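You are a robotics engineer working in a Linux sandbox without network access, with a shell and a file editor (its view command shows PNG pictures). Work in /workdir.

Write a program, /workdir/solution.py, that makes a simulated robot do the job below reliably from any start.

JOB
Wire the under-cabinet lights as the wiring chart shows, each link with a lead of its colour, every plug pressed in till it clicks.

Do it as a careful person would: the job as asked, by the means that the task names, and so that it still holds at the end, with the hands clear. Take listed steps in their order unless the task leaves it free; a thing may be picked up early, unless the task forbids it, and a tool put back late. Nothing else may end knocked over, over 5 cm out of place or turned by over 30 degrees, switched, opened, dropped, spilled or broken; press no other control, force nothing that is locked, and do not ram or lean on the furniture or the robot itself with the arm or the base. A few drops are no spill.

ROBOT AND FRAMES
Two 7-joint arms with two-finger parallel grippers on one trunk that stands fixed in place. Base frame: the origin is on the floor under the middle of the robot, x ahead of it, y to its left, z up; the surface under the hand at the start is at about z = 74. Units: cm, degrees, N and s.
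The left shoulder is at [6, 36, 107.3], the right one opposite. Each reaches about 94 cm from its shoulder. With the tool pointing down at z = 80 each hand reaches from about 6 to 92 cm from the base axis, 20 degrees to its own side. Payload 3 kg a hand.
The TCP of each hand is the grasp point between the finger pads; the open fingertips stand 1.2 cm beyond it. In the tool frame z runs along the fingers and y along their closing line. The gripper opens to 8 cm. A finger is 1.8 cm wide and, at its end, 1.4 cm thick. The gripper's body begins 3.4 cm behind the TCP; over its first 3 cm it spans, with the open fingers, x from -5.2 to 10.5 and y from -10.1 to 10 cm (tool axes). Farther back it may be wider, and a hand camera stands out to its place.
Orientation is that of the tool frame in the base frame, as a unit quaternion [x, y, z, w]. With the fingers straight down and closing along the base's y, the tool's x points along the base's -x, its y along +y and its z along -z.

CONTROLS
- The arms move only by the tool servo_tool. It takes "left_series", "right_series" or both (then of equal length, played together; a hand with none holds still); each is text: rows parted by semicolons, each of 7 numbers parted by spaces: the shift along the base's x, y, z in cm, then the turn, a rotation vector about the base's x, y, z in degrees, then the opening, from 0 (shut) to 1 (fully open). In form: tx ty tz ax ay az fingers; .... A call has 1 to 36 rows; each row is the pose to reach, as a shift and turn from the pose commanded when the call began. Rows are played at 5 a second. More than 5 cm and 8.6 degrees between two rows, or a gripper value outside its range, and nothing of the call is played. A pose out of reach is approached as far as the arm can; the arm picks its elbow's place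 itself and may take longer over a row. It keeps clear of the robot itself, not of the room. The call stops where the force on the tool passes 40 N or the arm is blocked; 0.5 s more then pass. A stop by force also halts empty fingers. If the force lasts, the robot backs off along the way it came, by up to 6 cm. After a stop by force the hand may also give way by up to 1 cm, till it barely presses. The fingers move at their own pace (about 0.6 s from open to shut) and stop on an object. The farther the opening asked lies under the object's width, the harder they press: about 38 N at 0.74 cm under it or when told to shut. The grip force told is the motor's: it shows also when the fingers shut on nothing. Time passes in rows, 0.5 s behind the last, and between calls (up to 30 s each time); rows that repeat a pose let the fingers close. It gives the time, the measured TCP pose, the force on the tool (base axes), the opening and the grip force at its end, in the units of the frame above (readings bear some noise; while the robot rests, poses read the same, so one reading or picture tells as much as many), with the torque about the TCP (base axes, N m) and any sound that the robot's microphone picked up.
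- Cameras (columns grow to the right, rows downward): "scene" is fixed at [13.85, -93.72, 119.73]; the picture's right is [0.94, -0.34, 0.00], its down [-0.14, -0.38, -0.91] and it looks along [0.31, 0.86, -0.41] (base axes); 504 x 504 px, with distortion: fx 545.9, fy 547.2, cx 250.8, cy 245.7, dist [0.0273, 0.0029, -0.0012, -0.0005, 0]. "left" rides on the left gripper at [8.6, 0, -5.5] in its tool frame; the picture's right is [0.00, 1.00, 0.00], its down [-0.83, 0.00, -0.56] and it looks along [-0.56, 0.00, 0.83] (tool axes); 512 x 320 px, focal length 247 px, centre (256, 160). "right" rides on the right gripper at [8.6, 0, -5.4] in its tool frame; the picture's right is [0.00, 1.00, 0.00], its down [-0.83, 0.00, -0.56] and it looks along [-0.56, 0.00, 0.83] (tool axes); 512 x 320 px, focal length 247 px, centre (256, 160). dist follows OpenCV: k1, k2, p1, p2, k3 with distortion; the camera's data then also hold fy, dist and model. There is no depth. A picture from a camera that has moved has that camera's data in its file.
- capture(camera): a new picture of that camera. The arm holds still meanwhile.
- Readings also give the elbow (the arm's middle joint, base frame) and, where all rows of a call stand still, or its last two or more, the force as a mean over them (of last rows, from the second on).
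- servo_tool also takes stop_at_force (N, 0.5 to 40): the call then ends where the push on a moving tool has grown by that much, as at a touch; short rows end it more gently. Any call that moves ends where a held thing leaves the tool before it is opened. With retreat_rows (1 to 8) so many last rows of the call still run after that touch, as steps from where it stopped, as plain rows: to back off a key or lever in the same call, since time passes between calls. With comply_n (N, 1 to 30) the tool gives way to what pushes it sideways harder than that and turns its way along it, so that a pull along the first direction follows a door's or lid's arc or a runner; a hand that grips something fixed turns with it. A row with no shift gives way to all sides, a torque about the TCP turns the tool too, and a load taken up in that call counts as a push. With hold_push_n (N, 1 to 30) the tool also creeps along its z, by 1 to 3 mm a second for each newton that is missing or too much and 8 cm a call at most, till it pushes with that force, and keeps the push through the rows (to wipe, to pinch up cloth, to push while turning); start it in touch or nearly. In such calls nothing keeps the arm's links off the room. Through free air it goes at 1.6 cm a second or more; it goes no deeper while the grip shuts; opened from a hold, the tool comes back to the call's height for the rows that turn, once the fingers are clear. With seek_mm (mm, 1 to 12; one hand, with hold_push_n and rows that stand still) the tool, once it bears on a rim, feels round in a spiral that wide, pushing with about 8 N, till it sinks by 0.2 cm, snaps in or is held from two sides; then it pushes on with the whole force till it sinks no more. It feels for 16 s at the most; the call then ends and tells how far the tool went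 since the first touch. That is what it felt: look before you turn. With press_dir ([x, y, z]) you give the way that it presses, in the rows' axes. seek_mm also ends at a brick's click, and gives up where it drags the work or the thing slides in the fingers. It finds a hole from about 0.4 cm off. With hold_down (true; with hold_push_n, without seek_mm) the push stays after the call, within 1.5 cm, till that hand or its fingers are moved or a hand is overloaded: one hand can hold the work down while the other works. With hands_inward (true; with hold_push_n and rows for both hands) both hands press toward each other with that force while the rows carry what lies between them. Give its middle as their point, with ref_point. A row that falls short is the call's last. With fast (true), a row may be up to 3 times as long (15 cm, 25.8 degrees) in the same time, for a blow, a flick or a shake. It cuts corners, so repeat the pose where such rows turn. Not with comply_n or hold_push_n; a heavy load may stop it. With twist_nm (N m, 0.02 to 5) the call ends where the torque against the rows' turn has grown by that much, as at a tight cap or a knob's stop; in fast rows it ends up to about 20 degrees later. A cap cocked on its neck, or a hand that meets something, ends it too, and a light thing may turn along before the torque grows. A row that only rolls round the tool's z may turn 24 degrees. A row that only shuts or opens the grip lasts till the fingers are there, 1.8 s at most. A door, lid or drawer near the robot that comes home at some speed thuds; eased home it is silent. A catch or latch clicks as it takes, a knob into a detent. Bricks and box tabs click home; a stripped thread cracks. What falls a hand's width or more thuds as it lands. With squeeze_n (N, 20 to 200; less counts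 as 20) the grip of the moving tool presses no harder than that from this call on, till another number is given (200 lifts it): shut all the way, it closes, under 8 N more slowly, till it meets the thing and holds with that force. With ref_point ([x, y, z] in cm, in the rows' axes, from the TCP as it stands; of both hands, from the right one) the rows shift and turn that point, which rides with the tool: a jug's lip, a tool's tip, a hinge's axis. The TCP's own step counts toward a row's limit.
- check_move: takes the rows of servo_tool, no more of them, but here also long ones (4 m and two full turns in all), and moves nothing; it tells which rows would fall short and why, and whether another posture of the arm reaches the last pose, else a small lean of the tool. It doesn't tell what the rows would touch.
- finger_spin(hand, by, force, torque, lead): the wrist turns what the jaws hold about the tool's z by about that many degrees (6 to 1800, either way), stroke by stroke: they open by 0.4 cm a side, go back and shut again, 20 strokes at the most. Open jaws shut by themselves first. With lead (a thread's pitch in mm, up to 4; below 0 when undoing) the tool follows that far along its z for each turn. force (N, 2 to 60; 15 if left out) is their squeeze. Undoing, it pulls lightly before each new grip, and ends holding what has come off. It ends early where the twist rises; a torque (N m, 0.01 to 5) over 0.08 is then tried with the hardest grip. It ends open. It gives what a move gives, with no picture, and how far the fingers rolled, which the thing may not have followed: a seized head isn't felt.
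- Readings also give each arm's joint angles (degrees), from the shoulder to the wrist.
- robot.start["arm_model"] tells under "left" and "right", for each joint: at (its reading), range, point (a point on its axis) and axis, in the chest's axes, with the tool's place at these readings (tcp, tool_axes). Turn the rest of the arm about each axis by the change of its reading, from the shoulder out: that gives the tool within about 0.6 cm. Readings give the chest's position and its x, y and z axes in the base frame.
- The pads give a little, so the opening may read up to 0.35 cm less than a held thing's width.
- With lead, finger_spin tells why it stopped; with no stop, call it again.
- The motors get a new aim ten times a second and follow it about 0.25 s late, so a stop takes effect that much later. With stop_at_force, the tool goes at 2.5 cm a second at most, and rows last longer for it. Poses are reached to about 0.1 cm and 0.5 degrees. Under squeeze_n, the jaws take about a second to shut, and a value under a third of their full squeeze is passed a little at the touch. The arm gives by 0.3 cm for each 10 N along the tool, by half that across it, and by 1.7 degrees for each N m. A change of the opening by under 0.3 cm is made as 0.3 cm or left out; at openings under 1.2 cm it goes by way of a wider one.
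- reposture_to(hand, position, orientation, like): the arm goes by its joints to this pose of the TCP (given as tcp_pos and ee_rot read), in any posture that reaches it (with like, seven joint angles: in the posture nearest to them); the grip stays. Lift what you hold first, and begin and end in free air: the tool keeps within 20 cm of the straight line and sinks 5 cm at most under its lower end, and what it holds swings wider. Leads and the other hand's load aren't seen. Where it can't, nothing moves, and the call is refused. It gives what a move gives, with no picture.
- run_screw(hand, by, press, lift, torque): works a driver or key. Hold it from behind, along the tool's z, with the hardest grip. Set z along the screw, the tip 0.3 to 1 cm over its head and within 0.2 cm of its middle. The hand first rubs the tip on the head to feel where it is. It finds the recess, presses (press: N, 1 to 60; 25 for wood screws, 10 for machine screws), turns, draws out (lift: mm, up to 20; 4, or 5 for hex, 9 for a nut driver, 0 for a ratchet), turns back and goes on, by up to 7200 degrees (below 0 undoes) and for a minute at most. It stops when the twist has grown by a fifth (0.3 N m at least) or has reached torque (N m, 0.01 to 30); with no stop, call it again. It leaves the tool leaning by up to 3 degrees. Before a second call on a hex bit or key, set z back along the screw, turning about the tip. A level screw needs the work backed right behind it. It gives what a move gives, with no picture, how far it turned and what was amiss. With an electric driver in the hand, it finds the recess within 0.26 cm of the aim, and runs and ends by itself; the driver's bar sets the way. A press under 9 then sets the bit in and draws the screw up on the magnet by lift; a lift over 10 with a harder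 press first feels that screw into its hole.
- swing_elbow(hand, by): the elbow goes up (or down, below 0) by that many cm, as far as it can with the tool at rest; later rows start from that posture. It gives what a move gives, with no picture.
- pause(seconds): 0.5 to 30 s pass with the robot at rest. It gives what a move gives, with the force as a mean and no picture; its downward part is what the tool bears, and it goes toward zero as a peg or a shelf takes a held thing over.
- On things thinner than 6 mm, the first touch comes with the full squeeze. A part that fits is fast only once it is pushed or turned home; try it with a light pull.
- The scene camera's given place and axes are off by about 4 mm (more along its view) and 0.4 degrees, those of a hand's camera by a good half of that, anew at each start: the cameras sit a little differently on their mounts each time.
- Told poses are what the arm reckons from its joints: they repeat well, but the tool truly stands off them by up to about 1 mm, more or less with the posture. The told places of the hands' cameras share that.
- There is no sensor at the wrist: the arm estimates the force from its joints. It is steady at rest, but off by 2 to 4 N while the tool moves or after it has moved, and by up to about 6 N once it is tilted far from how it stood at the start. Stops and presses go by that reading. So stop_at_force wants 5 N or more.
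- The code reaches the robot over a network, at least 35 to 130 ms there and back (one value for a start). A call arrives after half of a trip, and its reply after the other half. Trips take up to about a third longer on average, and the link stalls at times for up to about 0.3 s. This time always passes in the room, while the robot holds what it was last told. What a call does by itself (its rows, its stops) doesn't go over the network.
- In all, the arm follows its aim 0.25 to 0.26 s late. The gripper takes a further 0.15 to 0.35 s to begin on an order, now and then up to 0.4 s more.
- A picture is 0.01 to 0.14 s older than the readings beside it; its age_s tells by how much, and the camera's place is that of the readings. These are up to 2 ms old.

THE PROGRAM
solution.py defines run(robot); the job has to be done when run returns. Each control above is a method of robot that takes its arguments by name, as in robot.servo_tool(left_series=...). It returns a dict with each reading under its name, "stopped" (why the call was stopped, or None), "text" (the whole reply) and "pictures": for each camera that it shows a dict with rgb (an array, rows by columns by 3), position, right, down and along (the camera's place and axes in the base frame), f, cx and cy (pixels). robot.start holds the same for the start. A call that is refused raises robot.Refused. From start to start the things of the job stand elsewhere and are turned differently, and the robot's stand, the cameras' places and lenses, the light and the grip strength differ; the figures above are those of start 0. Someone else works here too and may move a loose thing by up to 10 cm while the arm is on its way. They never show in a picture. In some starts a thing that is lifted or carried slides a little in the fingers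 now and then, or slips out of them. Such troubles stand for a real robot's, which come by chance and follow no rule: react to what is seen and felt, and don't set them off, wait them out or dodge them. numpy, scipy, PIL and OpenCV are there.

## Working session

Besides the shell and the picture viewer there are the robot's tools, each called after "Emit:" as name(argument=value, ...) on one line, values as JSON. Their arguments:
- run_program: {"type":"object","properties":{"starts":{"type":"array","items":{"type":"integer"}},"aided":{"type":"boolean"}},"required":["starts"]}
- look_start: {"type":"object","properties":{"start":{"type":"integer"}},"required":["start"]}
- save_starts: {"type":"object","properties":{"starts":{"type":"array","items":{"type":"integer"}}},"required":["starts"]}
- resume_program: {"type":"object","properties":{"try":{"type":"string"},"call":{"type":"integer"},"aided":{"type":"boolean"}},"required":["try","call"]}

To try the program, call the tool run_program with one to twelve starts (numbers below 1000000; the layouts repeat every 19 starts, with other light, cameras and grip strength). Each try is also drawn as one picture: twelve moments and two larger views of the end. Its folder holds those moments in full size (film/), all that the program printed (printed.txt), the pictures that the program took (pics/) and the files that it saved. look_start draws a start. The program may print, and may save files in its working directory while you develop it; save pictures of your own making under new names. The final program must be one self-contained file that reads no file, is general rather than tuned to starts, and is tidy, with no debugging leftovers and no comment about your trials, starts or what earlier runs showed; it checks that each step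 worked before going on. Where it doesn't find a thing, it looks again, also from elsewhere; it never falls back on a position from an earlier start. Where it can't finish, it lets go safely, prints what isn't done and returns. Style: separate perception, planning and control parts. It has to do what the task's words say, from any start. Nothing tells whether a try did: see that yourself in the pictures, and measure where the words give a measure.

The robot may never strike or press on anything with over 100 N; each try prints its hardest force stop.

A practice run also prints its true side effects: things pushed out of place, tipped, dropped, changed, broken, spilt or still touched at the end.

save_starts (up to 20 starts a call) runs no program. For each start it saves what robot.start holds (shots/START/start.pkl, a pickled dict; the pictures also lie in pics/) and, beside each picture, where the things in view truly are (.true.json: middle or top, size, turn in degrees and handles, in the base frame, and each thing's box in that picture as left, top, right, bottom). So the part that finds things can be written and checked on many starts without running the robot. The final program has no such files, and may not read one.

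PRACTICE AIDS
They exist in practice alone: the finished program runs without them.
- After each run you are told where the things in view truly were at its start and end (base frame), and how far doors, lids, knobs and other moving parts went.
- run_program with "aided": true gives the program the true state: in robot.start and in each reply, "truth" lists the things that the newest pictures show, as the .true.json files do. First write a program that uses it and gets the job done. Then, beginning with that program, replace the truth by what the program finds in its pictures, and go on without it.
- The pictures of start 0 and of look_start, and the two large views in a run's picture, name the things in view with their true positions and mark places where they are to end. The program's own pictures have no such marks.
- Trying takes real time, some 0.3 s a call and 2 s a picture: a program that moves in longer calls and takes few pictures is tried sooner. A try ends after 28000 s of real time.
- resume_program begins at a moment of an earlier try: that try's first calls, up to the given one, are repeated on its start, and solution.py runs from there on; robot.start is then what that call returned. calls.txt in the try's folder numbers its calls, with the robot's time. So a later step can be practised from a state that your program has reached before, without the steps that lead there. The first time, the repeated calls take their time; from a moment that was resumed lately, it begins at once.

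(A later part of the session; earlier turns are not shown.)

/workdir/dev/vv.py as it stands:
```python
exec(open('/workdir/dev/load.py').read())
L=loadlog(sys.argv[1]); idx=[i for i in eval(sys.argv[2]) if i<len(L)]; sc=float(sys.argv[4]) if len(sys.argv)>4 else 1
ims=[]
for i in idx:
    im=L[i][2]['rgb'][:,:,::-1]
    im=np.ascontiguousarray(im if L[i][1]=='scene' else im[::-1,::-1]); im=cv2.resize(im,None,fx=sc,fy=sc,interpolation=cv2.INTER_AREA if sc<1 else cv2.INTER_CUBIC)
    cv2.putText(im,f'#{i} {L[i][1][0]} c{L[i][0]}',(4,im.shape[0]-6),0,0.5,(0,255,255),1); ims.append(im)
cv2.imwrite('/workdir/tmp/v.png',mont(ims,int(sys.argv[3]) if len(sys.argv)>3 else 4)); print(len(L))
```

```bash
cd /workdir && cat dev/p1_percept.py
```

```text
# ======================================================================================================
# Perception
# ======================================================================================================

def ramp(values, low, high):
    return np.clip((values - low) / (high - low), 0.0, 1.0)


WOOD = np.array([0.19, 0.28])       # the table's redness and yellowness in neutral light


class View:
    """A picture of a hand's camera. `mount` corrects the camera's place (cm) and axes (degrees)."""

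    def __init__(self, picture, hand, tool_pose, width, mount):
        self.hand, self.mount, self.tool_pose, self.width = hand, mount, tool_pose, width
        self.told_origin = np.array(picture["position"], float)
        self.told_axes = np.array([picture["right"], picture["down"], picture["along"]], float).T
        self.focal, self.centre = picture["f"], np.array([picture["cx"], picture["cy"]])
        self.rgb = np.asarray(picture["rgb"])
        self.shape = self.rgb.shape[:2]
        self.free = ~self.cover([to_outer(tool_pose, box_corners(*box)) for box in finger_boxes(width)], 11)
        self.features = self._features()
        self.maps = {}

    def _features(self):
        """Brightness, redness and yellowness as logarithms, each less that of the wooden table."""
        log = np.log(cv2.GaussianBlur(self.rgb.astype(np.float32), (0, 0), 0.6) + 10)
        features = np.dstack([log.mean(2), log[..., 0] - log[..., 1], log[..., 1] - log[..., 2]])
        samples = features[self.free][::7]
        wood = np.r_[np.median(samples[:, 0]), WOOD]
        for reach in (0.12, 0.07, 0.05):
            near = samples[np.linalg.norm(samples[:, 1:] - wood[1:], axis=1) < reach]
            wood = np.median(near, axis=0) if len(near) > 200 else wood
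        return (features - wood).astype(np.float32)

    def camera(self, mount=None):
        mount = self.mount if mount is None else mount
        axes = self.told_axes @ Rotation.from_rotvec(mount[3:], degrees=True).as_matrix()
        return self.told_origin + self.told_axes @ mount[:3], axes

    def project(self, points, camera=None):
        """Pixel indices (column, row) of points, and their depths."""
        origin, axes = camera or self.camera()
        local = (np.asarray(points) - origin) @ axes
        depth = np.maximum(local[..., 2], 0.5)
        return self.centre - 0.5 + self.focal * local[..., :2] / depth[..., None], depth

    def cover(self, solids, margin):
        """The pixels that convex solids, given by their corners, cover."""
        mask = np.zeros(self.shape, np.uint8)
        for corners in solids:
            pixels, depth = self.project(corners)
            if depth.max() > 0.5:
                cv2.fillConvexPoly(mask, cv2.convexHull(np.round(pixels).astype(np.int32)), 1)
        return cv2.dilate(mask, np.ones((margin, margin), np.uint8)) > 0

    def sample(self, image, points, usable=None):
        """Values of an image at points, and whether each could be seen."""
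        pixels, _ = self.project(points)
        column, row = np.round(pixels[..., 0]).astype(int), np.round(pixels[..., 1]).astype(int)
        inside = (column >= 0) & (column < self.shape[1]) & (row >= 0) & (row < self.shape[0])
        column, row = np.where(inside, column, 0), np.where(inside, row, 0)
        return image[row, column], inside & (self.free if usable is None else usable)[row, column]

    def colour_map(self, colour, board):
        """How much each pixel looks like a lead of this colour, and the pixels where that tells something."""
        if colour not in self.maps:
            light, red, yellow = np.moveaxis(self.features, 2, 0)
            grey = -self.features[..., 1:] @ WOOD / (WOOD @ WOOD)
            neutral = ramp(-grey, -2.2, -1.7) * ramp(-red, -0.1, 0.0)
            likeness = {
                "red": ramp(red, 0.15, 0.55) * ramp(-yellow, -0.25, -0.05),
                "blue": ramp(grey, 1.15, 2.7),
                "white": ramp(grey, 0.25, 0.75) * neutral * ramp(light, -0.25, 0.1),
                "black": neutral * np.maximum(ramp(grey, 0.2, 0.7) * ramp(-light, -0.2, 0.1), ramp(-light, 0.6, 1.0)),
            }[colour]
            alike = {"white": ("light", "mixed"), "black": ("dark", "mixed")}.get(colour, ())
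            solids = [to_outer(board.pose, box_corners((box[0], box[2], PLATE[4]), (box[1], box[3], box[4])))
                      for box, shade in DEVICES if shade in alike]
            self.maps[colour] = likeness.astype(np.float32), self.free & ~self.cover(solids, 5)
        return self.maps[colour]


# ---------------------------------------------------------------------------------------- the board

def board_pattern():
    """Points of the board with the weights that their brightness and yellowness get in a match."""
    points, weights = [], []
    for (x0, x1, y0, y1, top), shade in DEVICES[:-1]:
        if shade != "mixed":
            for x, y in itertools.product((x0 + 0.7, x1 - 0.7), np.linspace(y0 + 0.6, y1 - 0.6, 6)):
                points.append((x, y, top))
                weights.append((1.0 if shade == "light" else -2.5, -1.0))
    for y in np.linspace(-39, 39, 30):
        points += [(0.4, y, PLATE[4]), (8.7, y, PLATE[4]), (-1.2, y, 0.0)]
        weights += [(0.0, 2.0), (0.0, 1.0), (0.0, -1.0)]
    for x, y in itertools.product((2.0, 4.0), (23.6, 10.0, -11.3, -25.1, 39.0, -38.5)):
        points.append((x, y, PLATE[4]))
        weights.append((0.0, 3.0))
    return np.array(points), np.array(weights)


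def find_board(views):
    """The board's rough pose, by matching its pattern of light, dark and orange parts; None if not seen."""
    cell, pad = 0.4, 115
    points, weights = board_pattern()
    xs, ys = np.arange(30, 85, cell), np.arange(-40, 40, cell)
    wide = np.meshgrid(xs[0] + cell * np.arange(-pad, len(xs) + pad),
                       ys[0] + cell * np.arange(-pad, len(ys) + pad), indexing="ij")
    layers = {}
    for height in np.unique(points[:, 2]):
        grid = np.dstack([*wide, np.full_like(wide[0], TABLE_Z + height)])
        total, count = 0.0, 0.0
        for view in views:
            values, seen = view.sample(view.features[..., ::2], grid)
            total, count = total + np.clip(values, -0.6, 0.6) * seen[..., None], count + seen[..., None]
        layers[height] = total / np.maximum(count, 1)
    best = (0.0, None)
    for yaw in np.arange(-20, 20.1, 0.8):
        match = np.zeros((len(xs), len(ys)))
        cells = pad + np.round(points @ turn("z", yaw).T / cell).astype(int)
        for (i, j, _), height, weight in zip(cells, points[:, 2], weights):
            match += layers[height][i:i + len(xs), j:j + len(ys)] @ weight
        i, j = np.unravel_index(match.argmax(), match.shape)
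        best = max(best, (match[i, j], (xs[i], ys[j], TABLE_Z, yaw)), key=lambda item: item[0])
    return Board(*best[1]) if best[0] > 0.12 * np.abs(weights).sum() else None


HOLE_CELL = 0.05
HOLE_GRID = np.dstack([*np.mgrid[-70:71, -70:71] * HOLE_CELL, np.zeros((141, 141))])


def hole_map(view, guess):
    """How much each point of a level grid around a guessed socket looks like its dark hole; None if not in view."""
    pixels, depth = view.project(guess + HOLE_GRID)
    if depth[70, 70] > 42 or not view.sample(view.free, guess + HOLE_GRID[55:86:5, 55:86:5])[1].all():
        return None
    pixels = pixels.astype(np.float32)
    patch = cv2.remap(np.exp(view.features[..., 0]), pixels[..., 0], pixels[..., 1], cv2.INTER_CUBIC,
                      borderMode=cv2.BORDER_REPLICATE)
    surround = cv2.morphologyEx(patch, cv2.MORPH_CLOSE, cv2.getStructuringElement(cv2.MORPH_ELLIPSE, (25, 25)))
    return cv2.GaussianBlur(1 - patch / surround, (0, 0), 3.0)


def find_hole(view, guess, reach):
    """The pixel of a socket's hole near a guessed point, or None."""
    dark, distance = hole_map(view, guess), np.linalg.norm(HOLE_GRID, axis=2)
    if dark is None:
        return None
    peak = np.unravel_index(np.where(distance < reach, dark, -1).argmax(), dark.shape)
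    if dark[peak] < 0.2 or distance[peak] > reach - 2 * HOLE_CELL:
        return None
    mass = np.maximum(dark - 0.6 * dark[peak], 0) * (np.linalg.norm(HOLE_GRID - HOLE_GRID[peak], axis=2) < 0.5)
    return view.project(guess + np.tensordot(mass, HOLE_GRID, 2) / mass.sum())[0]


def align_board(board, views):
    """The pose near a rough one at which all sockets together best meet dark holes; print beside them does not."""
    maps = {name: [hole_map(view, board.socket(name)) for view in views] for name in PLAIN_SOCKETS}
    maps = {name: cv2.GaussianBlur(np.mean([dark for dark in darks if dark is not None] or [HOLE_GRID[..., 2]], axis=0),
                                   (0, 0), 2.0) for name, darks in maps.items()}
    best = (-1.0, board)
    for yaw in np.arange(-3.5, 3.6, 0.25):
        turned = Board(*board.place + [0, 0, 0, yaw])
        match = sum(ndimage.shift(dark, (board.socket(name) - turned.socket(name))[:2] / HOLE_CELL, order=0)
                    for name, dark in maps.items())
        peak = np.unravel_index(match.argmax(), match.shape)
        best = max(best, (match[peak], Board(*turned.place + np.r_[HOLE_GRID[peak], 0])), key=lambda item: item[0])
    return best[1]


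def refine_board(board, views, mounts):
    """Fit the board's pose and the cameras' mounts to the holes seen. None, where they do not bear the fit out."""
    spread = np.array([5, 5, 0.03, 5] + 2 * [0.15, 0.15, 0.15, 0.2, 0.2, 0.2])
    prior = np.r_[board.place[:2], TABLE_Z, board.place[3], np.zeros(12)]
    for mount in mounts.values():
        mount[:] = 0.0
    board = align_board(board, views)
    for reach in (0.8, 0.6):
        holes = [(view, name, find_hole(view, board.socket(name), reach)) for view in views for name in PLAIN_SOCKETS]
        holes = [hole for hole in holes if hole[2] is not None]
        if len(holes) < 8:
            return None

        def misfit(values):
            trial, mount = Board(*values[:4]), dict(zip(HANDS, values[4:].reshape(2, 6)))
            return np.array([view.project(trial.socket(name), view.camera(mount[view.hand]))[0] - pixel
                             for view, name, pixel in holes]) / 0.8

        fit = least_squares(lambda values: np.r_[misfit(values).ravel(), (values - prior) / spread],
                            np.r_[board.place, mounts["left"], mounts["right"]], loss="soft_l1", x_scale=spread)
        board = Board(*fit.x[:4])
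        mounts["left"][:], mounts["right"][:] = fit.x[4:].reshape(2, 6)
    agreeing = [name for (_, name, _), error in zip(holes, misfit(fit.x)) if np.linalg.norm(error) < 2.5]
    in_view = sum(hole_map(view, board.socket(name)) is not None for view in views for name in PLAIN_SOCKETS)
    note("board", board.place, len(agreeing), in_view, mounts)
    return board if len(set(agreeing)) >= 6 and len(agreeing) > 0.7 * in_view else None


# ---------------------------------------------------------------------------------------- the plugs

# Probes around a plug's outline: (back from the tip, sideways), in groups with a weight each.
PROBES = (
    (0.75, [(back, side) for back in (1.4, 2.3, 3.2) for side in (-0.4, 0.0, 0.4)]),
    (0.25, [(back, 0.0) for back in (4.0, 4.5, 5.0, 5.5)]),
    (-0.45, [(back, side) for back in (1.5, 2.3, 3.1) for side in (-1.2, 1.2)]),
    (-0.30, [(0.3, -0.6), (0.3, 0.6), (-0.5, 0.0), (-0.9, 0.0)]),
    (-0.25, [(back, side) for back in (4.6, 5.2) for side in (-0.75, 0.75)]),
)


def plug_scores(views, board, colour, centres, axes):
    """How well plugs at these poses agree with the pictures, up to 1, and from how many views they are seen."""
    total, count = 0.0, 0.0
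    for view in views:
        likeness, usable = view.colour_map(colour, board)
        sideways = unit(np.cross(axes, centres - view.camera()[0]))
        score, share = 0.0, None
        for weight, probes in PROBES:
            back, side = np.array(probes).T[..., None]
            points = centres[..., None, :] + (BODY_MIDDLE - back) * axes[..., None, :] + side * sideways[..., None, :]
            values, seen = view.sample(likeness, points, usable)
            score = score + weight * ((values * seen).sum(-1) + 0.02) / (seen.sum(-1) + 0.06)
            share = seen.mean(-1) ** 2 if share is None else share
        total, count = total + score * share, count + share
    return total / np.maximum(count, 0.8), count


def ring(radius, back):
    angles = np.arange(8) * np.pi / 4
    return np.c_[radius * np.cos(angles), radius * np.sin(angles), np.full(8, -back)]


# A plug's parts in its own frame: the corners of a convex core, and how far the part stands out around it.
BODY_PART = (box_corners((-0.45, -0.45, -BODY_END + 0.2), (0.45, 0.45, -PIN_END - 0.2)), BODY_HALF - 0.45)
RELIEF_PART = (np.r_[ring(0.42, BODY_END), ring(0.27, RELIEF_END)], 0.0)
PIN_PART = (np.array([(0.0, 0.0, -0.25), (0.0, 0.0, -PIN_END)]), 0.3)


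def outline_distance(view, camera, pixels, frame, part):
    """Signed distance (pixels) from the outline of a plug's part."""
    corners, depth = view.project(to_outer(frame, part[0]), camera)
    corners = corners[cv2.convexHull(corners.astype(np.float32), returnPoints=False)[:, 0]]
    edges, offsets = np.roll(corners, -1, axis=0) - corners, pixels[:, None] - corners
    share = np.clip((offsets * edges).sum(-1) / np.maximum((edges ** 2).sum(-1), 1e-9), 0, 1)
    distance = np.sqrt(((offsets - share[..., None] * edges) ** 2).sum(-1).min(1))
    inside = (edges[:, 0] * offsets[..., 1] - edges[:, 1] * offsets[..., 0] > 0).all(1)
    return np.where(inside, -distance, distance) - part[1] * view.focal / depth.mean()


def coloured_distance(view, camera, pixels, frame):
    return np.minimum(*(outline_distance(view, camera, pixels, frame, part) for part in (BODY_PART, RELIEF_PART)))


def outline_patch(view, board, colour, frame, band):
    """The telling pixels within a band (cm) of a plug's outline, with their likeness to its colour."""
    likeness, usable = view.colour_map(colour, board)
    (middle, end), depth = view.project(to_outer(frame, [(0, 0, -BODY_MIDDLE), (0, 0, -RELIEF_END + 0.3)]))
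    scale, camera = view.focal / depth[0], view.camera()
    span = np.arange(-int(3.2 * scale), int(3.2 * scale) + 1, 1 + int(scale // 18))
    pixels = np.dstack(np.meshgrid(span + int(middle[0]), span + int(middle[1]))).reshape(-1, 2)
    pixels = pixels[((pixels >= 0) & (pixels < view.shape[::-1])).all(1)]
    distance = coloured_distance(view, camera, pixels, frame)
    on_pin = (outline_distance(view, camera, pixels, frame, PIN_PART) < 0.1 * scale) & (distance > -0.1 * scale)
    on_cord = (pixels - end) @ (end - middle) > 0
    pixels = pixels[(np.abs(distance) < band * scale) & ~on_pin & ~on_cord & usable[pixels[:, 1], pixels[:, 0]]]
    return view, camera, pixels, likeness[pixels[:, 1], pixels[:, 0]]


def refine_plug(views, board, plug, lying):
    """Fit a plug's outline to the pictures; a lying plug is kept flat on the table."""
    if lying:
        plug = plug.with_pose(np.r_[plug.centre[:2], board.place[2] + BODY_HALF], unit(plug.axis * [1, 1, 0]), 0.0)
    free = np.array([1, 1, not lying, not lying, 1, not lying])
    spread = np.array([1.5, 1.5, 1.5, 0.6, 0.6, 2.0, 0.15])

    def moved(values):
        moves = values[:6] * free
        axis = unit(plug.axis + moves[3:5] @ np.array(across(plug.axis)))
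        return plug.with_pose(plug.centre + moves[:3], axis, np.degrees(moves[5]))

    def misfit(values):
        frame = moved(values).frame()
        return np.concatenate([values / spread] + [
            0.5 - 0.5 * np.tanh((coloured_distance(view, camera, pixels, frame) - values[6]) / softness) - likeness
            for view, camera, pixels, likeness in patches])

    for band, softness in ((0.8, 2.5), (0.5, 1.5), (0.35, 1.2)):
        patches = [outline_patch(view, board, plug.colour, plug.frame(), band) for view in views]
        patches = [patch for patch in patches if len(patch[2]) > 30]
        if not patches:
            return Plug(plug.colour, plug.centre, plug.axis, score=0.0)
        starts = [np.array([0, 0, 0, 0, 0, roll, 0]) + 1e-3 for roll in np.radians([0, -15, 15, -30, 30, 45])]
        start = min(starts, key=lambda values: (misfit(values) ** 2).sum())
        plug = moved(least_squares(misfit, start, x_scale=0.1 * spread, max_nfev=10, ftol=1e-3).x)
    plug.score = float(plug_scores(views, board, plug.colour, plug.centre, plug.axis)[0])
    return plug


def sphere_directions(count):
    k = np.arange(count) + 0.5
    height, angle = 1 - 2 * k / count, k * np.pi * (3 - np.sqrt(5))
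    return np.c_[np.sqrt(1 - height ** 2)[:, None] * np.c_[np.cos(angle), np.sin(angle)], height]


def find_plugs(views, board, colour, low, high, lying):
    """The plugs of a colour within a box, best first. With `lying`, only those flat on the table."""
    cell = 0.3
    heights = [board.place[2] + BODY_HALF] if lying else np.arange(low[2], high[2], cell)
    grid = np.stack(np.meshgrid(np.arange(low[0], high[0], cell), np.arange(low[1], high[1], cell), heights,
                                indexing="ij"), -1).astype(np.float32)
    total, count = 0.0, 0.0
    for view in views:
        likeness, usable = view.colour_map(colour, board)
        scale = view.focal / np.linalg.norm(view.camera()[0] - (np.add(low, high) / 2))
        blobs = cv2.GaussianBlur(likeness, (0, 0), 0.36 * scale) - 0.6 * cv2.GaussianBlur(likeness, (0, 0), 1.5 * scale)
        values, seen = view.sample(blobs, grid, usable)
        total, count = total + values * seen, count + seen
    least_views = 1 if lying else 2
    thickness = total / np.maximum(count, 1) * (count >= least_views) + 0.01 * count
    peaks = (thickness == ndimage.maximum_filter(thickness, 5)) & (thickness > 0.4)
    if lying:
        angles = np.radians(np.arange(0, 360, 10))
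        axes = np.c_[np.cos(angles), np.sin(angles), np.zeros_like(angles)]
    else:
        axes = sphere_directions(300)
    guesses = []
    for peak in grid[peaks][np.argsort(-thickness[peaks])[:60]]:
        centres = peak + np.multiply.outer([-0.8, -0.4, 0.0, 0.4, 0.8], axes)
        scores, _ = plug_scores(views, board, colour, centres, np.broadcast_to(axes, centres.shape))
        i, j = np.unravel_index(scores.argmax(), scores.shape)
        guesses.append(Plug(colour, centres[i, j], axes[j], score=scores[i, j]))
    plugs, random = [], np.random.default_rng(0)
    level = np.array([1, 1, not lying])
    for plug in sorted(guesses, key=lambda plug: -plug.score)[:24]:
        for spread in (0.3, 0.15):
            centres = plug.centre + np.r_[[np.zeros(3)], random.normal(0, spread, (200, 3)) * level]
            axes = unit(plug.axis + np.r_[[np.zeros(3)], random.normal(0, 0.4 * spread, (200, 3)) * level])
            scores, seen_from = plug_scores(views, board, colour, centres, axes)
            best = np.argsort(-scores)[:6]
            plug = Plug(colour, centres[best].mean(0), unit(axes[best].mean(0)), score=scores[best].mean())
        if plug.score > 0.55 and seen_from[best[0]] > least_views - 0.6:
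            plugs.append(plug)
    return distinct(plugs)


def distinct(plugs):
    """The plugs, best first, without those that take up the room of a better one."""
    kept = []
    for plug in sorted(plugs, key=lambda plug: -plug.score):
        if all(np.linalg.norm(plug.centre - other.at([1.5, 2.3, 3.3, 4.5]), axis=1).min() > 1.1 for other in kept):
            kept.append(plug)
    return kept


def trace_cord(views, board, plug):
    """Points 1 cm apart along the cord that leaves a plug: the smooth run that best agrees with the pictures."""
    maps = [(view, *view.colour_map(plug.colour, board)) for view in views]
    maps = [(view, cv2.GaussianBlur(likeness, (0, 0), 1.3) - 0.7 * cv2.GaussianBlur(likeness, (0, 0), 9.0), usable)
            for view, likeness, usable in maps]
    bends = np.concatenate([np.zeros((1, 2)), ring(0.15, 0)[:, :2], ring(0.32, 0)[:, :2], ring(0.55, 0)[:, :2]])
    runs, headings, scores = plug.at([RELIEF_END])[None], -plug.axis[None], np.zeros(1)
    for _ in range(20):
        headings = unit(headings[:, None] + bends @ np.stack(across(headings), 1)).reshape(-1, 3)
        runs = np.repeat(runs, len(bends), axis=0)
        headings[:, 2] = np.maximum(headings[:, 2], board.place[2] + CORD_RADIUS - runs[:, -1, 2])
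        headings = unit(headings)
        points = runs[:, -1] + headings
        values, seen = np.array([view.sample(ridges, points, usable) for view, ridges, usable in maps]).swapaxes(0, 1)
        scores = ((scores[:, None] - 0.5 * (bends ** 2).sum(1)).ravel() - 0.01 * (points[:, 2] - board.place[2])
                  + (values * seen).sum(0) / (seen.sum(0) + 0.5))
        order = np.argsort(-scores)[:6000]
        _, firsts = np.unique(np.round(np.c_[points, headings][order] / 0.3), axis=0, return_index=True)
        kept = order[np.sort(firsts)[:600]]
        runs, headings, scores = np.concatenate([runs, points[:, None]], 1)[kept], headings[kept], scores[kept]
    return runs[0]


def is_missing(views, board, plug):
    """Whether the pictures show that a plug is not at its place."""
    values = []
    for view in views:
        likeness, usable = view.colour_map(plug.colour, board)
        sideways = unit(np.cross(plug.axis, plug.centre - view.camera()[0]))
        points = plug.at(np.arange(1.6, RELIEF_END, 0.3))[:, None] + np.multiply.outer([-0.25, 0.0, 0.25], sideways)
        samples, seen = view.sample(likeness, points, usable)
        values += list(samples.max(1)[seen.all(1)])
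    return len(values) >= 5 and np.mean(values) < 0.55


def credit(plug):
    """How far a plug that was found is to be believed; high in the air it is more likely a bend of a cord."""
    return plug.score - 0.02 * (plug.centre[2] - TABLE_Z)


def hangs_on(views, board, plug, seated):
    """Whether a plug belongs to a seated one: its cord rises toward that one, or is seen to run there."""
    top = seated.at(RELIEF_END)
    return (plug.axis[2] < -0.2 and np.linalg.norm(plug.at(RELIEF_END + 8) - top) < 15
            or plug.score > 0.8 and np.linalg.norm(trace_cord(views, board, plug) - top, axis=1).min() < 5.5)


def oddness(one, other):
    """How unlike the two ends of a lead at rest, side by side and parallel, two plugs are."""
    return (abs(one.gap(other) - PLUG_SPACING) + abs((other.centre - one.centre) @ one.axis)
            + 4 * np.linalg.norm(other.axis - one.axis))


def pair_up(plugs):
    """The pairs of plugs that look like the two ends of one lead."""
    pairs = [pair for pair in itertools.combinations(plugs, 2) if pair[0].colour == pair[1].colour]
    leads = []
    for pair in sorted(pairs, key=lambda pair: oddness(*pair) - 6 * (pair[0].score + pair[1].score)):
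        if oddness(*pair) < 6 and not any(plug in lead for lead in leads for plug in pair):
            leads.append(pair)
    return leads
```

```bash
cd /workdir && python dev/vv.py 050_start150 "[13,14,15,16,17,18,19,20]" 3 1
```

```text
194
```

View /workdir/tmp/v.png

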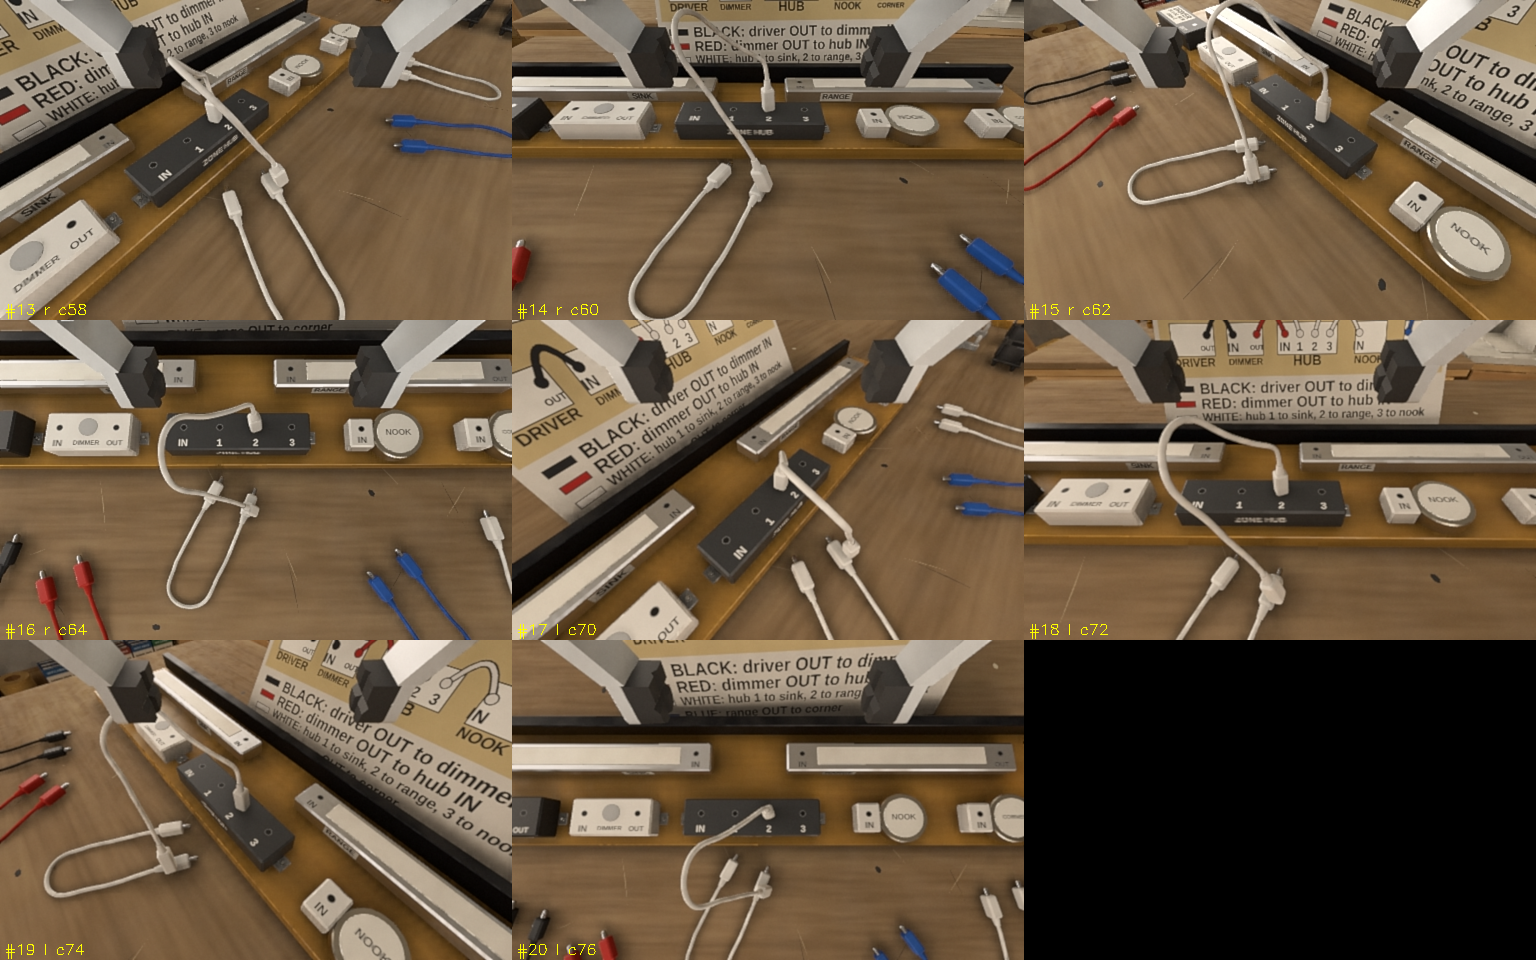

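```bash
cd /workdir && sed -n 110,150p runs/050_start150/trace.txt | cut -c1-250
```

```text
  81 servo_tool {'left_series': '4 rows'} t=162/228 [61.58, 6.45, 81.61] w 2.92 F [0.0, 1.1, -2.6] q [48, 35, -22, 118, 126, 35, -139] 
    near [63.9, 3.3, 79.9] yaw -161.0 tilt 2 in tool [-1.19  0.09  4.1 ]
  82 servo_tool {'left_series': '7 rows', 'stop_at_force': 8} t=164/232 [63.31, 4.15, 80.48] w 2.96 F [-0.2, 1.7, -0.8] q [48, 39, -21, 112, 126, 33, -136] 
    near [64.0, 3.3, 79.9] yaw -161.0 tilt 3 in tool [-0.26  0.08  1.21]
  83 servo_tool {'left_series': '4 rows'} t=171/251 [63.24, 4.13, 80.52] w 1.37 F [-3.7, 2.3, 0.0] q [48, 39, -21, 112, 126, 33, -135] 
    near [64.0, 3.3, 79.9] yaw -145.0 tilt 4 in tool [-0.25  0.16  1.25]
  84 servo_tool {'left_series': '5 rows'} t=172/256 [63.36, 4.16, 82.49] w 1.18 F [0.6, 0.3, -2.0] q [48, 37, -21, 113, 123, 32, -134]  heard: pop
    near [64.4, 2.8, 82.5] yaw -143.0 tilt 14 in tool [-1.11  0.07  1.3 ]
  85 servo_tool {'left_series': '21 rows'} t=177/267 [63.38, 4.21, 83.32] w 1.18 F [-0.3, 0.5, -1.2] q [47, 36, -21, 114, 118, 35, -133] 
    near [64.3, 2.8, 83.3] yaw -149.0 tilt 14 in tool [-1.07  0.09  1.3 ]
  86 capture left #21
    near [64.3, 2.8, 83.3] yaw -149.0 tilt 14 in tool [-1.07  0.09  1.3 ]
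  87 servo_tool {'left_series': '3 rows', 'hold_push_n': 25, 'seek_mm': 6, 'press_dir': [0, 0, -1]} t=189/307 [63.32, 4.28, 80.19] w 1.18 F [1.5, 0.3, -0.4] q [44, 40, -20, 114, 127, 42, -142] STOP stopped in row 3 (left hand): it sank and bears agai
    near [64.2, 2.8, 80.4] yaw -146.0 tilt 17 in tool [-1.14  0.    1.31]
seek [-0.07  0.08 -0.34] turned 6.1 w 1.18 True False
  88 servo_tool {'left_series': '4 rows'} t=191/311 [63.32, 4.28, 80.19] w 2.22 F [1.7, 0.3, -1.8] q [44, 40, -20, 114, 127, 42, -142] 
    near [64.7, 2.7, 80.4] yaw -141.0 tilt 26 in tool [-1.33  0.38  1.59]
  89 servo_tool {'left_series': '7 rows', 'stop_at_force': 12} t=193/316 [63.51, 4.08, 81.23] w 2.18 F [0.0, -0.2, -1.4] q [46, 38, -20, 112, 119, 35, -134] 
    near [64.7, 2.7, 80.4] yaw -141.0 tilt 26 in tool [-0.52  0.33  1.9 ]
  90 servo_tool {'left_series': '4 rows'} t=195/320 [63.49, 4.05, 81.24] w 0.3 F [0.4, -0.2, -1.1] q [46, 38, -20, 112, 119, 35, -134] 
    near [65.2, 2.5, 80.1] yaw -143.0 tilt 42 in tool [-0.55  0.7   2.42]
regrip [ 0.03 -0.02 -0.04] 1
  91 servo_tool {'left_series': '4 rows'} t=197/323 [63.49, 4.05, 81.24] w 2.22 F [0.4, 0.1, -1.5] q [46, 38, -20, 112, 119, 35, -134] 
    near [65.5, 2.4, 79.2] yaw -167.0 tilt 97 in tool [-0.02  0.91  3.18]
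  92 servo_tool {'left_series': '5 rows', 'stop_at_force': 12} t=200/326 [60.71, 8.96, 83.33] w 2.22 F [1.1, -1.8, -1.4] q [45, 30, -22, 122, 118, 38, -138] 
  93 servo_tool {'left_series': '13 rows', 'stop_at_force': 12} t=208/331 [60.7, 8.97, 100.97] w 2.22 F [0.5, -0.5, -2.3] q [47, 7, -23, 128, 89, 28, -111] 
  94 servo_tool {'left_series': '3 rows'} t=209/332 [57.98, 8.9, 105.98] w 2.22 F [0.2, 0.6, -3.0] q [48, -3, -21, 133, 78, 24, -101] 
SETBACK the fingers hold no plug
  95 capture scene #22
  96 reposture_to {'hand': 'left', 'position': [55.6, -16.7, 106.0], 'orientation': [0.2, 1.0, -0.0, 0.1], 'like': [-78.6, -60.8, 96.0, 85.6, 62.1, 73.0, -7.0]} t=214/336 [55.6, -16.68, 105.98] w 2.22 F [0.3, -0.3, -1.3] q [-79, -60, 97, 86, 61, 72, 
  97 check_move {'left_series': '4 rows'} every row is in reach
  98 servo_tool {'left_series': '4 rows'} t=215/337 [55.53, -16.64, 93.98] w 7.99 F [-0.3, 0.3, -0.9] q [-79, -66, 106, 91, 68, 62, -10] 
  99 capture left #23
  100 servo_tool {'left_series': '7 rows'} t=217/339 [57.49, -17.66, 95.15] w 7.99 F [-0.2, -0.7, -0.3] q [-90, -71, 103, 72, 63, 80, 47] 
  101 capture left #24
  102 servo_tool {'left_series': '7 rows'} t=220/341 [54.33, 6.75, 93.08] w 7.99 F [-0.9, 0.4, -1.2] q [-68, -56, 97, 129, 77, 50, -36] 
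  103 capture left #25
  104 servo_tool {'left_series': '7 rows', 'stop_at_force': 12} t=225/345 [54.37, 6.84, 101.06] w 7.99 F [-0.7, -1.6, -1.3] q [-63, -55, 86, 128, 68, 57, -31] 
  105 servo_tool {'left_series': '3 rows'} t=226/346 [54.32, 6.85, 105.95] w 7.99 F [-1.2, 0.0, -1.9] q [-61, -54, 79, 125, 64, 62, -29] 
  106 reposture_to {'hand': 'left', 'position': [55.6, 28.5, 106.0], 'orientation': [-0.2, 1.0, 0.0, 0.1], 'like': [110.7, 47.1, -108.1, 134.4, 46.8, 57.7, 1.5]} t=232/350 [55.62, 28.53, 106.0] w 7.99 F [-0.9, -0.7, -0.7] q [111, 47, -108, 134, 47, 5
  107 check_move {'left_series': '4 rows'} every row is in reach
```

```bash
cd /workdir && python - <<'E'
import re
L=open('runs/050_start105/trace.txt').read().split('\n')
idx=[i for i,l in enumerate(L) if l.startswith('=====')]
for l in L[idx[0]:idx[3]]:
    if 'reposture' in l or 'check_move' in l: continue
    print(re.sub(r' q \[.*?\]','',l)[:230])
E
```

```text
===== ('white', 'hub 2', 'range IN') 0
  32 servo_tool {'left_series': '3 rows'} t=52/56 [45.4, 12.25, 106.01] w 8.0 F [-1.3, -0.2, -0.5] 
transfer left 2.47 slant 40 offset 0.93 droll 180 grasp z [ 0.68  0.35 -0.64] end z [ 0.   -0.64 -0.77] 94 goal y [-1.  0.  0.] lean 0
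  41 servo_tool {'left_series': '6 rows'} t=68/73 [55.3, -0.84, 83.72] w 8.0 F [-1.4, 1.1, 2.0] 
  42 capture left #10
hover [-0.09 -0.31 -0.  ] [ 0.02 -0.04  0.  ] 0.99 0.99 1.0
truth white barrel plug [59.2, 0.8, 74.6] yaw -65.0 tilt 90 | err [0.05 0.07 0.06] mine az 25 tilt 90
  43 servo_tool {'left_series': '4 rows'} t=71/76 [57.48, 0.03, 78.37] w 2.91 F [-1.3, -0.1, 0.2] 
    near [59.2, 0.8, 74.6] yaw -65.0 tilt 90 in tool [-1.66  0.    3.88]
  44 servo_tool {'left_series': '7 rows', 'stop_at_force': 8} t=73/78 [58.65, 0.59, 75.56] w 2.91 F [-1.0, 0.9, 0.1] 
    near [57.3, 4.9, 74.6] yaw -65.0 tilt 90 in tool [-0.36 -4.48  1.07]
    near [59.2, 0.8, 74.6] yaw -65.0 tilt 90 in tool [-0.36  0.04  1.07]
  45 servo_tool {'left_series': '4 rows'} t=75/81 [58.65, 0.59, 75.56] w 1.21 F [-0.9, 1.0, 0.2] 
    near [57.3, 4.9, 74.6] yaw -65.0 tilt 90 in tool [-0.36 -4.48  1.07]
    near [59.1, 0.9, 74.7] yaw -65.0 tilt 90 in tool [-0.31 -0.09  0.97]
  46 servo_tool {'left_series': '5 rows'} t=76/84 [58.61, 0.58, 77.57] w 1.21 F [-0.3, 2.3, -0.4] 
    near [59.1, 0.9, 76.6] yaw -65.0 tilt 90 in tool [-0.37 -0.08  1.07]
  47 servo_tool {'left_series': '35 rows'} t=84/101 [68.89, -0.62, 83.34] w 1.21 F [-3.5, -0.7, 1.8] 
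    near [68.9, -1.5, 82.8] yaw 0.0 tilt 1 in tool [-0.33  0.01  0.98]
  48 capture left #11
    near [68.9, -1.5, 82.8] yaw 0.0 tilt 1 in tool [-0.33  0.01  0.98]
  49 servo_tool {'left_series': '3 rows', 'hold_push_n': 25, 'seek_mm': 6, 'press_dir': [0, 0, -1]} t=89/111 [68.93, -0.63, 80.4] w 1.21 F [-3.4, -1.7, 2.7] STOP stopped in row 3 (left hand): it sank and bears again, or is held fr
    near [68.9, -1.5, 79.9] yaw 0.0 tilt 3 in tool [-0.32 -0.03  0.95]
seek [-0.04 -0.02 -0.11] turned 1.3 w 1.21 True True
  50 servo_tool {'left_series': '4 rows'} t=90/113 [68.93, -0.62, 80.4] w 2.23 F [-2.4, -1.8, 1.2] 
    near [68.9, -1.5, 79.9] yaw 0.0 tilt 3 in tool [-0.33 -0.03  0.96]
  51 servo_tool {'left_series': '3 rows', 'stop_at_force': 12} t=92/114 [69.02, -0.79, 80.73] w 2.23 F [-1.1, -1.8, 1.5] 
    near [68.9, -1.5, 79.9] yaw 0.0 tilt 3 in tool [-0.01 -0.12  1.09]
  52 servo_tool {'left_series': '4 rows'} t=93/116 [68.98, -0.82, 80.8] w 1.24 F [-3.2, -2.1, 1.7] 
    near [68.9, -1.6, 79.9] yaw -1.0 tilt 1 in tool [-0.01 -0.08  1.19]
  53 servo_tool {'left_series': '29 rows', 'stop_at_force': 22} t=96/120 [68.97, -0.8, 80.77] w 1.24 F [-2.1, -1.5, 1.2] STOP stopped in row 11 (left hand): the force on the tool changed by as much as was asked; the commanded pose
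    near [68.9, -1.6, 79.8] yaw -1.0 tilt 1 in tool [ 0.02 -0.07  1.26]
regrip [ 0.   -0.04 -0.04] 1
  54 servo_tool {'left_series': '4 rows'} t=98/122 [68.98, -0.72, 80.66] w 2.23 F [-1.2, -0.5, -0.8] 
    near [68.9, -1.6, 79.8] yaw -1.0 tilt 1 in tool [-0.12 -0.09  1.22]
  55 servo_tool {'left_series': '5 rows', 'stop_at_force': 12} t=101/124 [68.97, 4.72, 83.17] w 2.23 F [-1.1, -1.6, 0.6] 
  56 servo_tool {'left_series': '13 rows', 'stop_at_force': 12} t=109/129 [68.94, 4.74, 101.04] w 2.23 F [-0.7, -0.8, -0.5] 
  57 servo_tool {'left_series': '5 rows'} t=110/130 [58.02, 4.67, 105.99] w 2.23 F [-1.2, -0.7, 1.8] 
===== ('white', 'hub 2', 'range IN') 0
  60 servo_tool {'left_series': '4 rows'} t=115/134 [58.02, 4.43, 92.59] w 8.0 F [-1.6, 0.8, 1.1] 
  61 capture left #12
  62 servo_tool {'left_series': '7 rows'} t=117/137 [53.75, -1.47, 90.88] w 8.0 F [-0.3, 0.5, 1.2] 
  63 capture left #13
  64 servo_tool {'left_series': '7 rows'} t=120/139 [57.89, -7.64, 92.57] w 8.0 F [-1.2, -0.2, -0.2] 
  65 capture left #14
  66 servo_tool {'left_series': '8 rows'} t=122/141 [63.37, -1.47, 96.99] w 8.0 F [-1.0, 0.6, 1.1] 
  67 capture left #15
loose [('black', [48.4, 32.3], 0.99), ('blue', [52.0, -15.7], 0.99), ('red', [51.4, 17.3], 0.99), ('red', [52.1, 21.8], 0.98), ('black', [50.1, 28.8], 0.98), ('white', [61.2, -26.5], 0.98), ('white', [60.9, -11.3], 0.97), ('white'
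free [([-4.0, -12.4, 0.7], [1.0, -0.1, 0.01], 1, 0.95), ([-5.2, -6.1, 1.7], [-0.49, 0.64, -0.6], -29, 0.83), ([-3.6, -7.9, 0.7], [0.99, -0.07, 0.11], 23, 0.74), ([11.3, 11.7, 10.1], [-0.3, 0.93, 0.2], -18, 0.57)]
truth white barrel plug [59.9, -5.1, 75.6] yaw 51.0 tilt 49 | err [ 0.09 -0.13  0.22] mine az 128 tilt 53
  68 servo_tool {'left_series': '4 rows'} t=133/175 [58.03, -1.53, 105.86] w 8.0 F [-1.3, 1.5, 0.9] 
transfer right 3.08 slant 42 offset 0.93 droll 180 grasp z [-0.    0.26 -0.97] end z [ 0.56  0.   -0.83] 45 goal y [-0. -1.  0.] lean 8
  72 servo_tool {'right_series': '6 rows'} t=141/182 [57.17, -5.16, 85.5] w 8.0 F [-2.2, -2.3, 0.4] 
  73 capture right #16
hover [ 0.3  -0.37  0.1 ] [-0.11  0.11  0.32] 0.65 0.58 1.0
truth white barrel plug [59.9, -5.1, 75.6] yaw 51.0 tilt 49 | err [ 0.4  -0.51  0.29] mine az 129 tilt 74
  74 servo_tool {'right_series': '5 rows'} t=144/188 [60.13, -6.77, 79.83] w 2.91 F [-1.5, -1.9, 1.1] 
  75 servo_tool {'right_series': '6 rows', 'stop_at_force': 8} t=146/193 [60.44, -6.01, 77.01] w 2.91 F [-1.3, -2.4, 1.6] 
    near [58.6, -3.2, 75.1] yaw 62.0 tilt 83 in tool [1.8  0.12 3.42]
    near [61.5, -7.0, 74.6] yaw -95.0 tilt 90 in tool [-2.47 -0.39  1.28]
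  76 servo_tool {'right_series': '4 rows'} t=148/197 [60.43, -6.02, 77.01] w 0.0 F [-1.2, -2.4, 1.6] 
    near [58.6, -3.2, 75.1] yaw 62.0 tilt 83 in tool [1.8  0.13 3.42]
    near [61.5, -7.0, 74.6] yaw -95.0 tilt 90 in tool [-2.47 -0.38  1.29]
  77 servo_tool {'right_series': '4 rows'} t=150/202 [60.43, -6.02, 77.01] w 2.2 F [-1.1, -2.3, 1.8] 
    near [58.6, -3.2, 75.1] yaw 62.0 tilt 83 in tool [1.8  0.12 3.42]
    near [61.5, -7.0, 74.6] yaw -95.0 tilt 90 in tool [-2.47 -0.38  1.28]
  78 servo_tool {'right_series': '5 rows', 'stop_at_force': 12} t=153/208 [60.03, -7.47, 82.79] w 2.2 F [-1.1, -0.6, -0.1] 
  79 servo_tool {'right_series': '14 rows', 'stop_at_force': 12} t=161/214 [59.98, -7.48, 100.92] w 2.2 F [-2.4, -1.6, -0.7] 
  80 servo_tool {'right_series': '3 rows'} t=162/215 [58.0, -7.43, 105.98] w 2.2 F [-2.3, -1.4, -0.6] 
SETBACK the fingers hold no plug
  81 capture scene #17
===== ('white', 'hub 2', 'range IN') 1
  84 servo_tool {'right_series': '4 rows'} t=168/220 [57.92, 4.35, 92.51] w 7.94 F [0.4, -1.6, -0.7] 
  85 capture right #18
  86 servo_tool {'right_series': '7 rows'} t=170/223 [53.71, -1.46, 91.06] w 7.94 F [1.1, -0.7, 0.2] 
  87 capture right #19
  88 servo_tool {'right_series': '7 rows'} t=172/225 [57.96, -7.56, 92.43] w 7.94 F [-0.4, -1.4, 0.0] 
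  89 capture right #20
  90 servo_tool {'right_series': '8 rows'} t=174/228 [63.46, -1.56, 96.99] w 7.94 F [-2.9, -0.7, -1.1] 
  91 capture right #21
loose [('black', [48.4, 32.3], 0.99), ('white', [61.3, -10.9], 0.99), ('blue', [52.0, -15.7], 0.99), ('red', [51.4, 17.3], 0.99), ('red', [52.1, 21.8], 0.98), ('black', [50.1, 28.8], 0.98), ('white', [61.2, -26.5], 0.98), ('white'
free [([-4.0, -11.9, 0.8], [1.0, -0.08, -0.0], 1, 0.98), ([-6.7, -3.9, 1.2], [-0.8, 0.59, -0.11], 15, 0.97), ([-3.6, -7.3, 0.9], [1.0, -0.04, 0.0], 7, 0.75), ([2.9, -2.1, 8.5], [-0.61, -0.05, 0.79], -10, 0.6), ([-9.3, -19.0, 6.8],
truth white barrel plug [58.5, -3.5, 75.0] yaw 68.0 tilt 84 | err [-0.04  0.5   0.26] mine az 143 tilt 84
RESEAT [-1.  0.  0.]
  92 servo_tool {'right_series': '4 rows'} t=186/245 [57.96, -1.54, 106.03] w 7.94 F [-2.1, -0.8, -0.9] 
transfer left 0.8 slant 50 offset 0.93 droll 90 grasp z [ 0.77  0.   -0.64] end z [ 0.77  0.   -0.64] 68 goal y [-1.  0.  0.] lean 0
  96 servo_tool {'left_series': '6 rows'} t=195/252 [59.6, -1.53, 83.69] w 8.0 F [-1.3, 1.5, 2.0] 
  97 servo_tool {'left_series': '4 rows'} t=196/253 [65.2, -1.55, 81.53] w 2.94 F [-0.5, 1.4, 0.1] 
    near [68.9, -1.6, 79.8] yaw 0.0 tilt 1 in tool [-1.07 -0.06  3.94]
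  98 servo_tool {'left_series': '7 rows', 'stop_at_force': 8} t=198/255 [68.09, -1.51, 80.48] w 2.94 F [-3.5, 0.8, 0.8] 
    near [68.9, -1.6, 79.8] yaw 0.0 tilt 1 in tool [-0.   -0.09  1.06]
  99 servo_tool {'left_series': '4 rows'} t=200/258 [68.02, -1.6, 80.49] w 1.24 F [-0.9, -0.5, 1.5] 
    near [68.9, -1.6, 79.9] yaw 0.0 tilt 1 in tool [-0.11  0.    1.05]
  100 servo_tool {'left_series': '5 rows'} t=201/261 [68.06, -1.51, 82.51] w 1.24 F [-0.4, 1.0, 0.8]  heard: pop
    near [69.0, -1.5, 81.8] yaw 0.0 tilt 1 in tool [-0.06  0.01  1.18]
  101 servo_tool {'left_series': '21 rows'} t=206/273 [68.01, -1.62, 83.36] w 1.24 F [-0.5, 1.9, 1.4] 
    near [68.9, -1.6, 82.7] yaw -1.0 tilt 1 in tool [-0.07  0.02  1.11]
  102 capture left #22
    near [68.9, -1.6, 82.7] yaw 0.0 tilt 1 in tool [-0.07  0.02  1.11]
  103 servo_tool {'left_series': '3 rows', 'hold_push_n': 25, 'seek_mm': 6, 'press_dir': [0, 0, -1]} t=211/283 [67.98, -1.65, 80.45] w 1.21 F [-2.9, 0.4, 1.3] STOP stopped in row 3 (left hand): it sank and bears again, or is held 
    near [68.9, -1.6, 79.8] yaw 0.0 tilt 0 in tool [-0.07  0.05  1.12]
seek [-0.06 -0.11 -0.06] turned 1.4 w 1.21 True True
  104 servo_tool {'left_series': '4 rows'} t=213/285 [67.98, -1.65, 80.45] w 2.23 F [-2.5, 0.1, 0.2] 
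    near [68.9, -1.6, 79.8] yaw 0.0 tilt 0 in tool [-0.07  0.05  1.12]
  105 servo_tool {'left_series': '3 rows', 'stop_at_force': 12} t=214/286 [68.3, -1.52, 80.76] w 2.23 F [-0.9, -0.5, -0.1] 
    near [68.9, -1.6, 79.8] yaw 0.0 tilt 0 in tool [ 0.35 -0.08  1.08]
  106 servo_tool {'left_series': '4 rows'} t=216/288 [68.25, -1.61, 80.79] w 1.21 F [0.4, -1.3, 0.8] 
    near [68.9, -1.6, 79.8] yaw 0.0 tilt 1 in tool [0.34 0.01 1.13]
  107 servo_tool {'left_series': '29 rows', 'stop_at_force': 22} t=218/293 [68.25, -1.64, 80.78] w 1.21 F [0.2, -0.6, 0.4] STOP stopped in row 12 (left hand): the force on the tool changed by as much as was asked; the commanded po
    near [68.9, -1.6, 79.8] yaw 0.0 tilt 0 in tool [0.33 0.04 1.13]
regrip [ 0.06 -0.1  -0.03] 2
  108 servo_tool {'left_series': '4 rows'} t=220/295 [68.23, -1.58, 80.73] w 2.23 F [-1.5, 0.9, 0.3] 
    near [68.9, -1.6, 79.8] yaw 0.0 tilt 1 in tool [ 0.29 -0.02  1.11]
  109 servo_tool {'left_series': '5 rows', 'stop_at_force': 12} t=223/297 [62.62, -1.61, 82.73] w 2.23 F [0.7, 1.3, -0.2] 
  110 servo_tool {'left_series': '14 rows', 'stop_at_force': 12} t=231/303 [62.58, -1.56, 101.03] w 2.23 F [-0.1, -1.1, -0.4] 
  111 servo_tool {'left_series': '3 rows'} t=232/304 [58.06, -1.6, 105.98] w 2.23 F [-0.8, 0.4, 0.8] 
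  115 servo_tool {'right_series': '4 rows'} t=240/310 [60.73, -21.68, 93.94] w 7.94 F [0.4, -1.1, 1.3] 
  116 capture right #23
  117 servo_tool {'right_series': '7 rows'} t=242/312 [62.65, -22.47, 95.14] w 7.94 F [-1.5, -0.8, 1.1] 
  118 capture right #24
  119 servo_tool {'right_series': '7 rows'} t=244/314 [59.43, 1.82, 93.09] w 7.94 F [0.1, -2.7, -0.1] 
  120 capture right #25
  121 servo_tool {'right_series': '7 rows', 'stop_at_force': 12} t=248/317 [59.4, 1.8, 101.03] w 7.94 F [1.0, -1.8, -1.2] 
  122 servo_tool {'right_series': '3 rows'} t=250/318 [57.97, 1.92, 105.95] w 7.94 F [0.7, -2.5, -0.5] 
  126 servo_tool {'left_series': '4 rows'} t=257/323 [60.64, 23.65, 93.88] w 8.0 F [-1.3, -1.4, 1.6] 
  127 capture left #26
  128 servo_tool {'left_series': '7 rows'} t=259/325 [62.65, 24.48, 95.22] w 8.0 F [-1.7, 0.8, 1.3] 
  129 capture left #27
  130 servo_tool {'left_series': '7 rows'} t=261/327 [59.4, 0.04, 93.03] w 8.0 F [-0.6, 0.1, -0.8] 
  131 capture left #28
inspect 6 ['hub 2']
```

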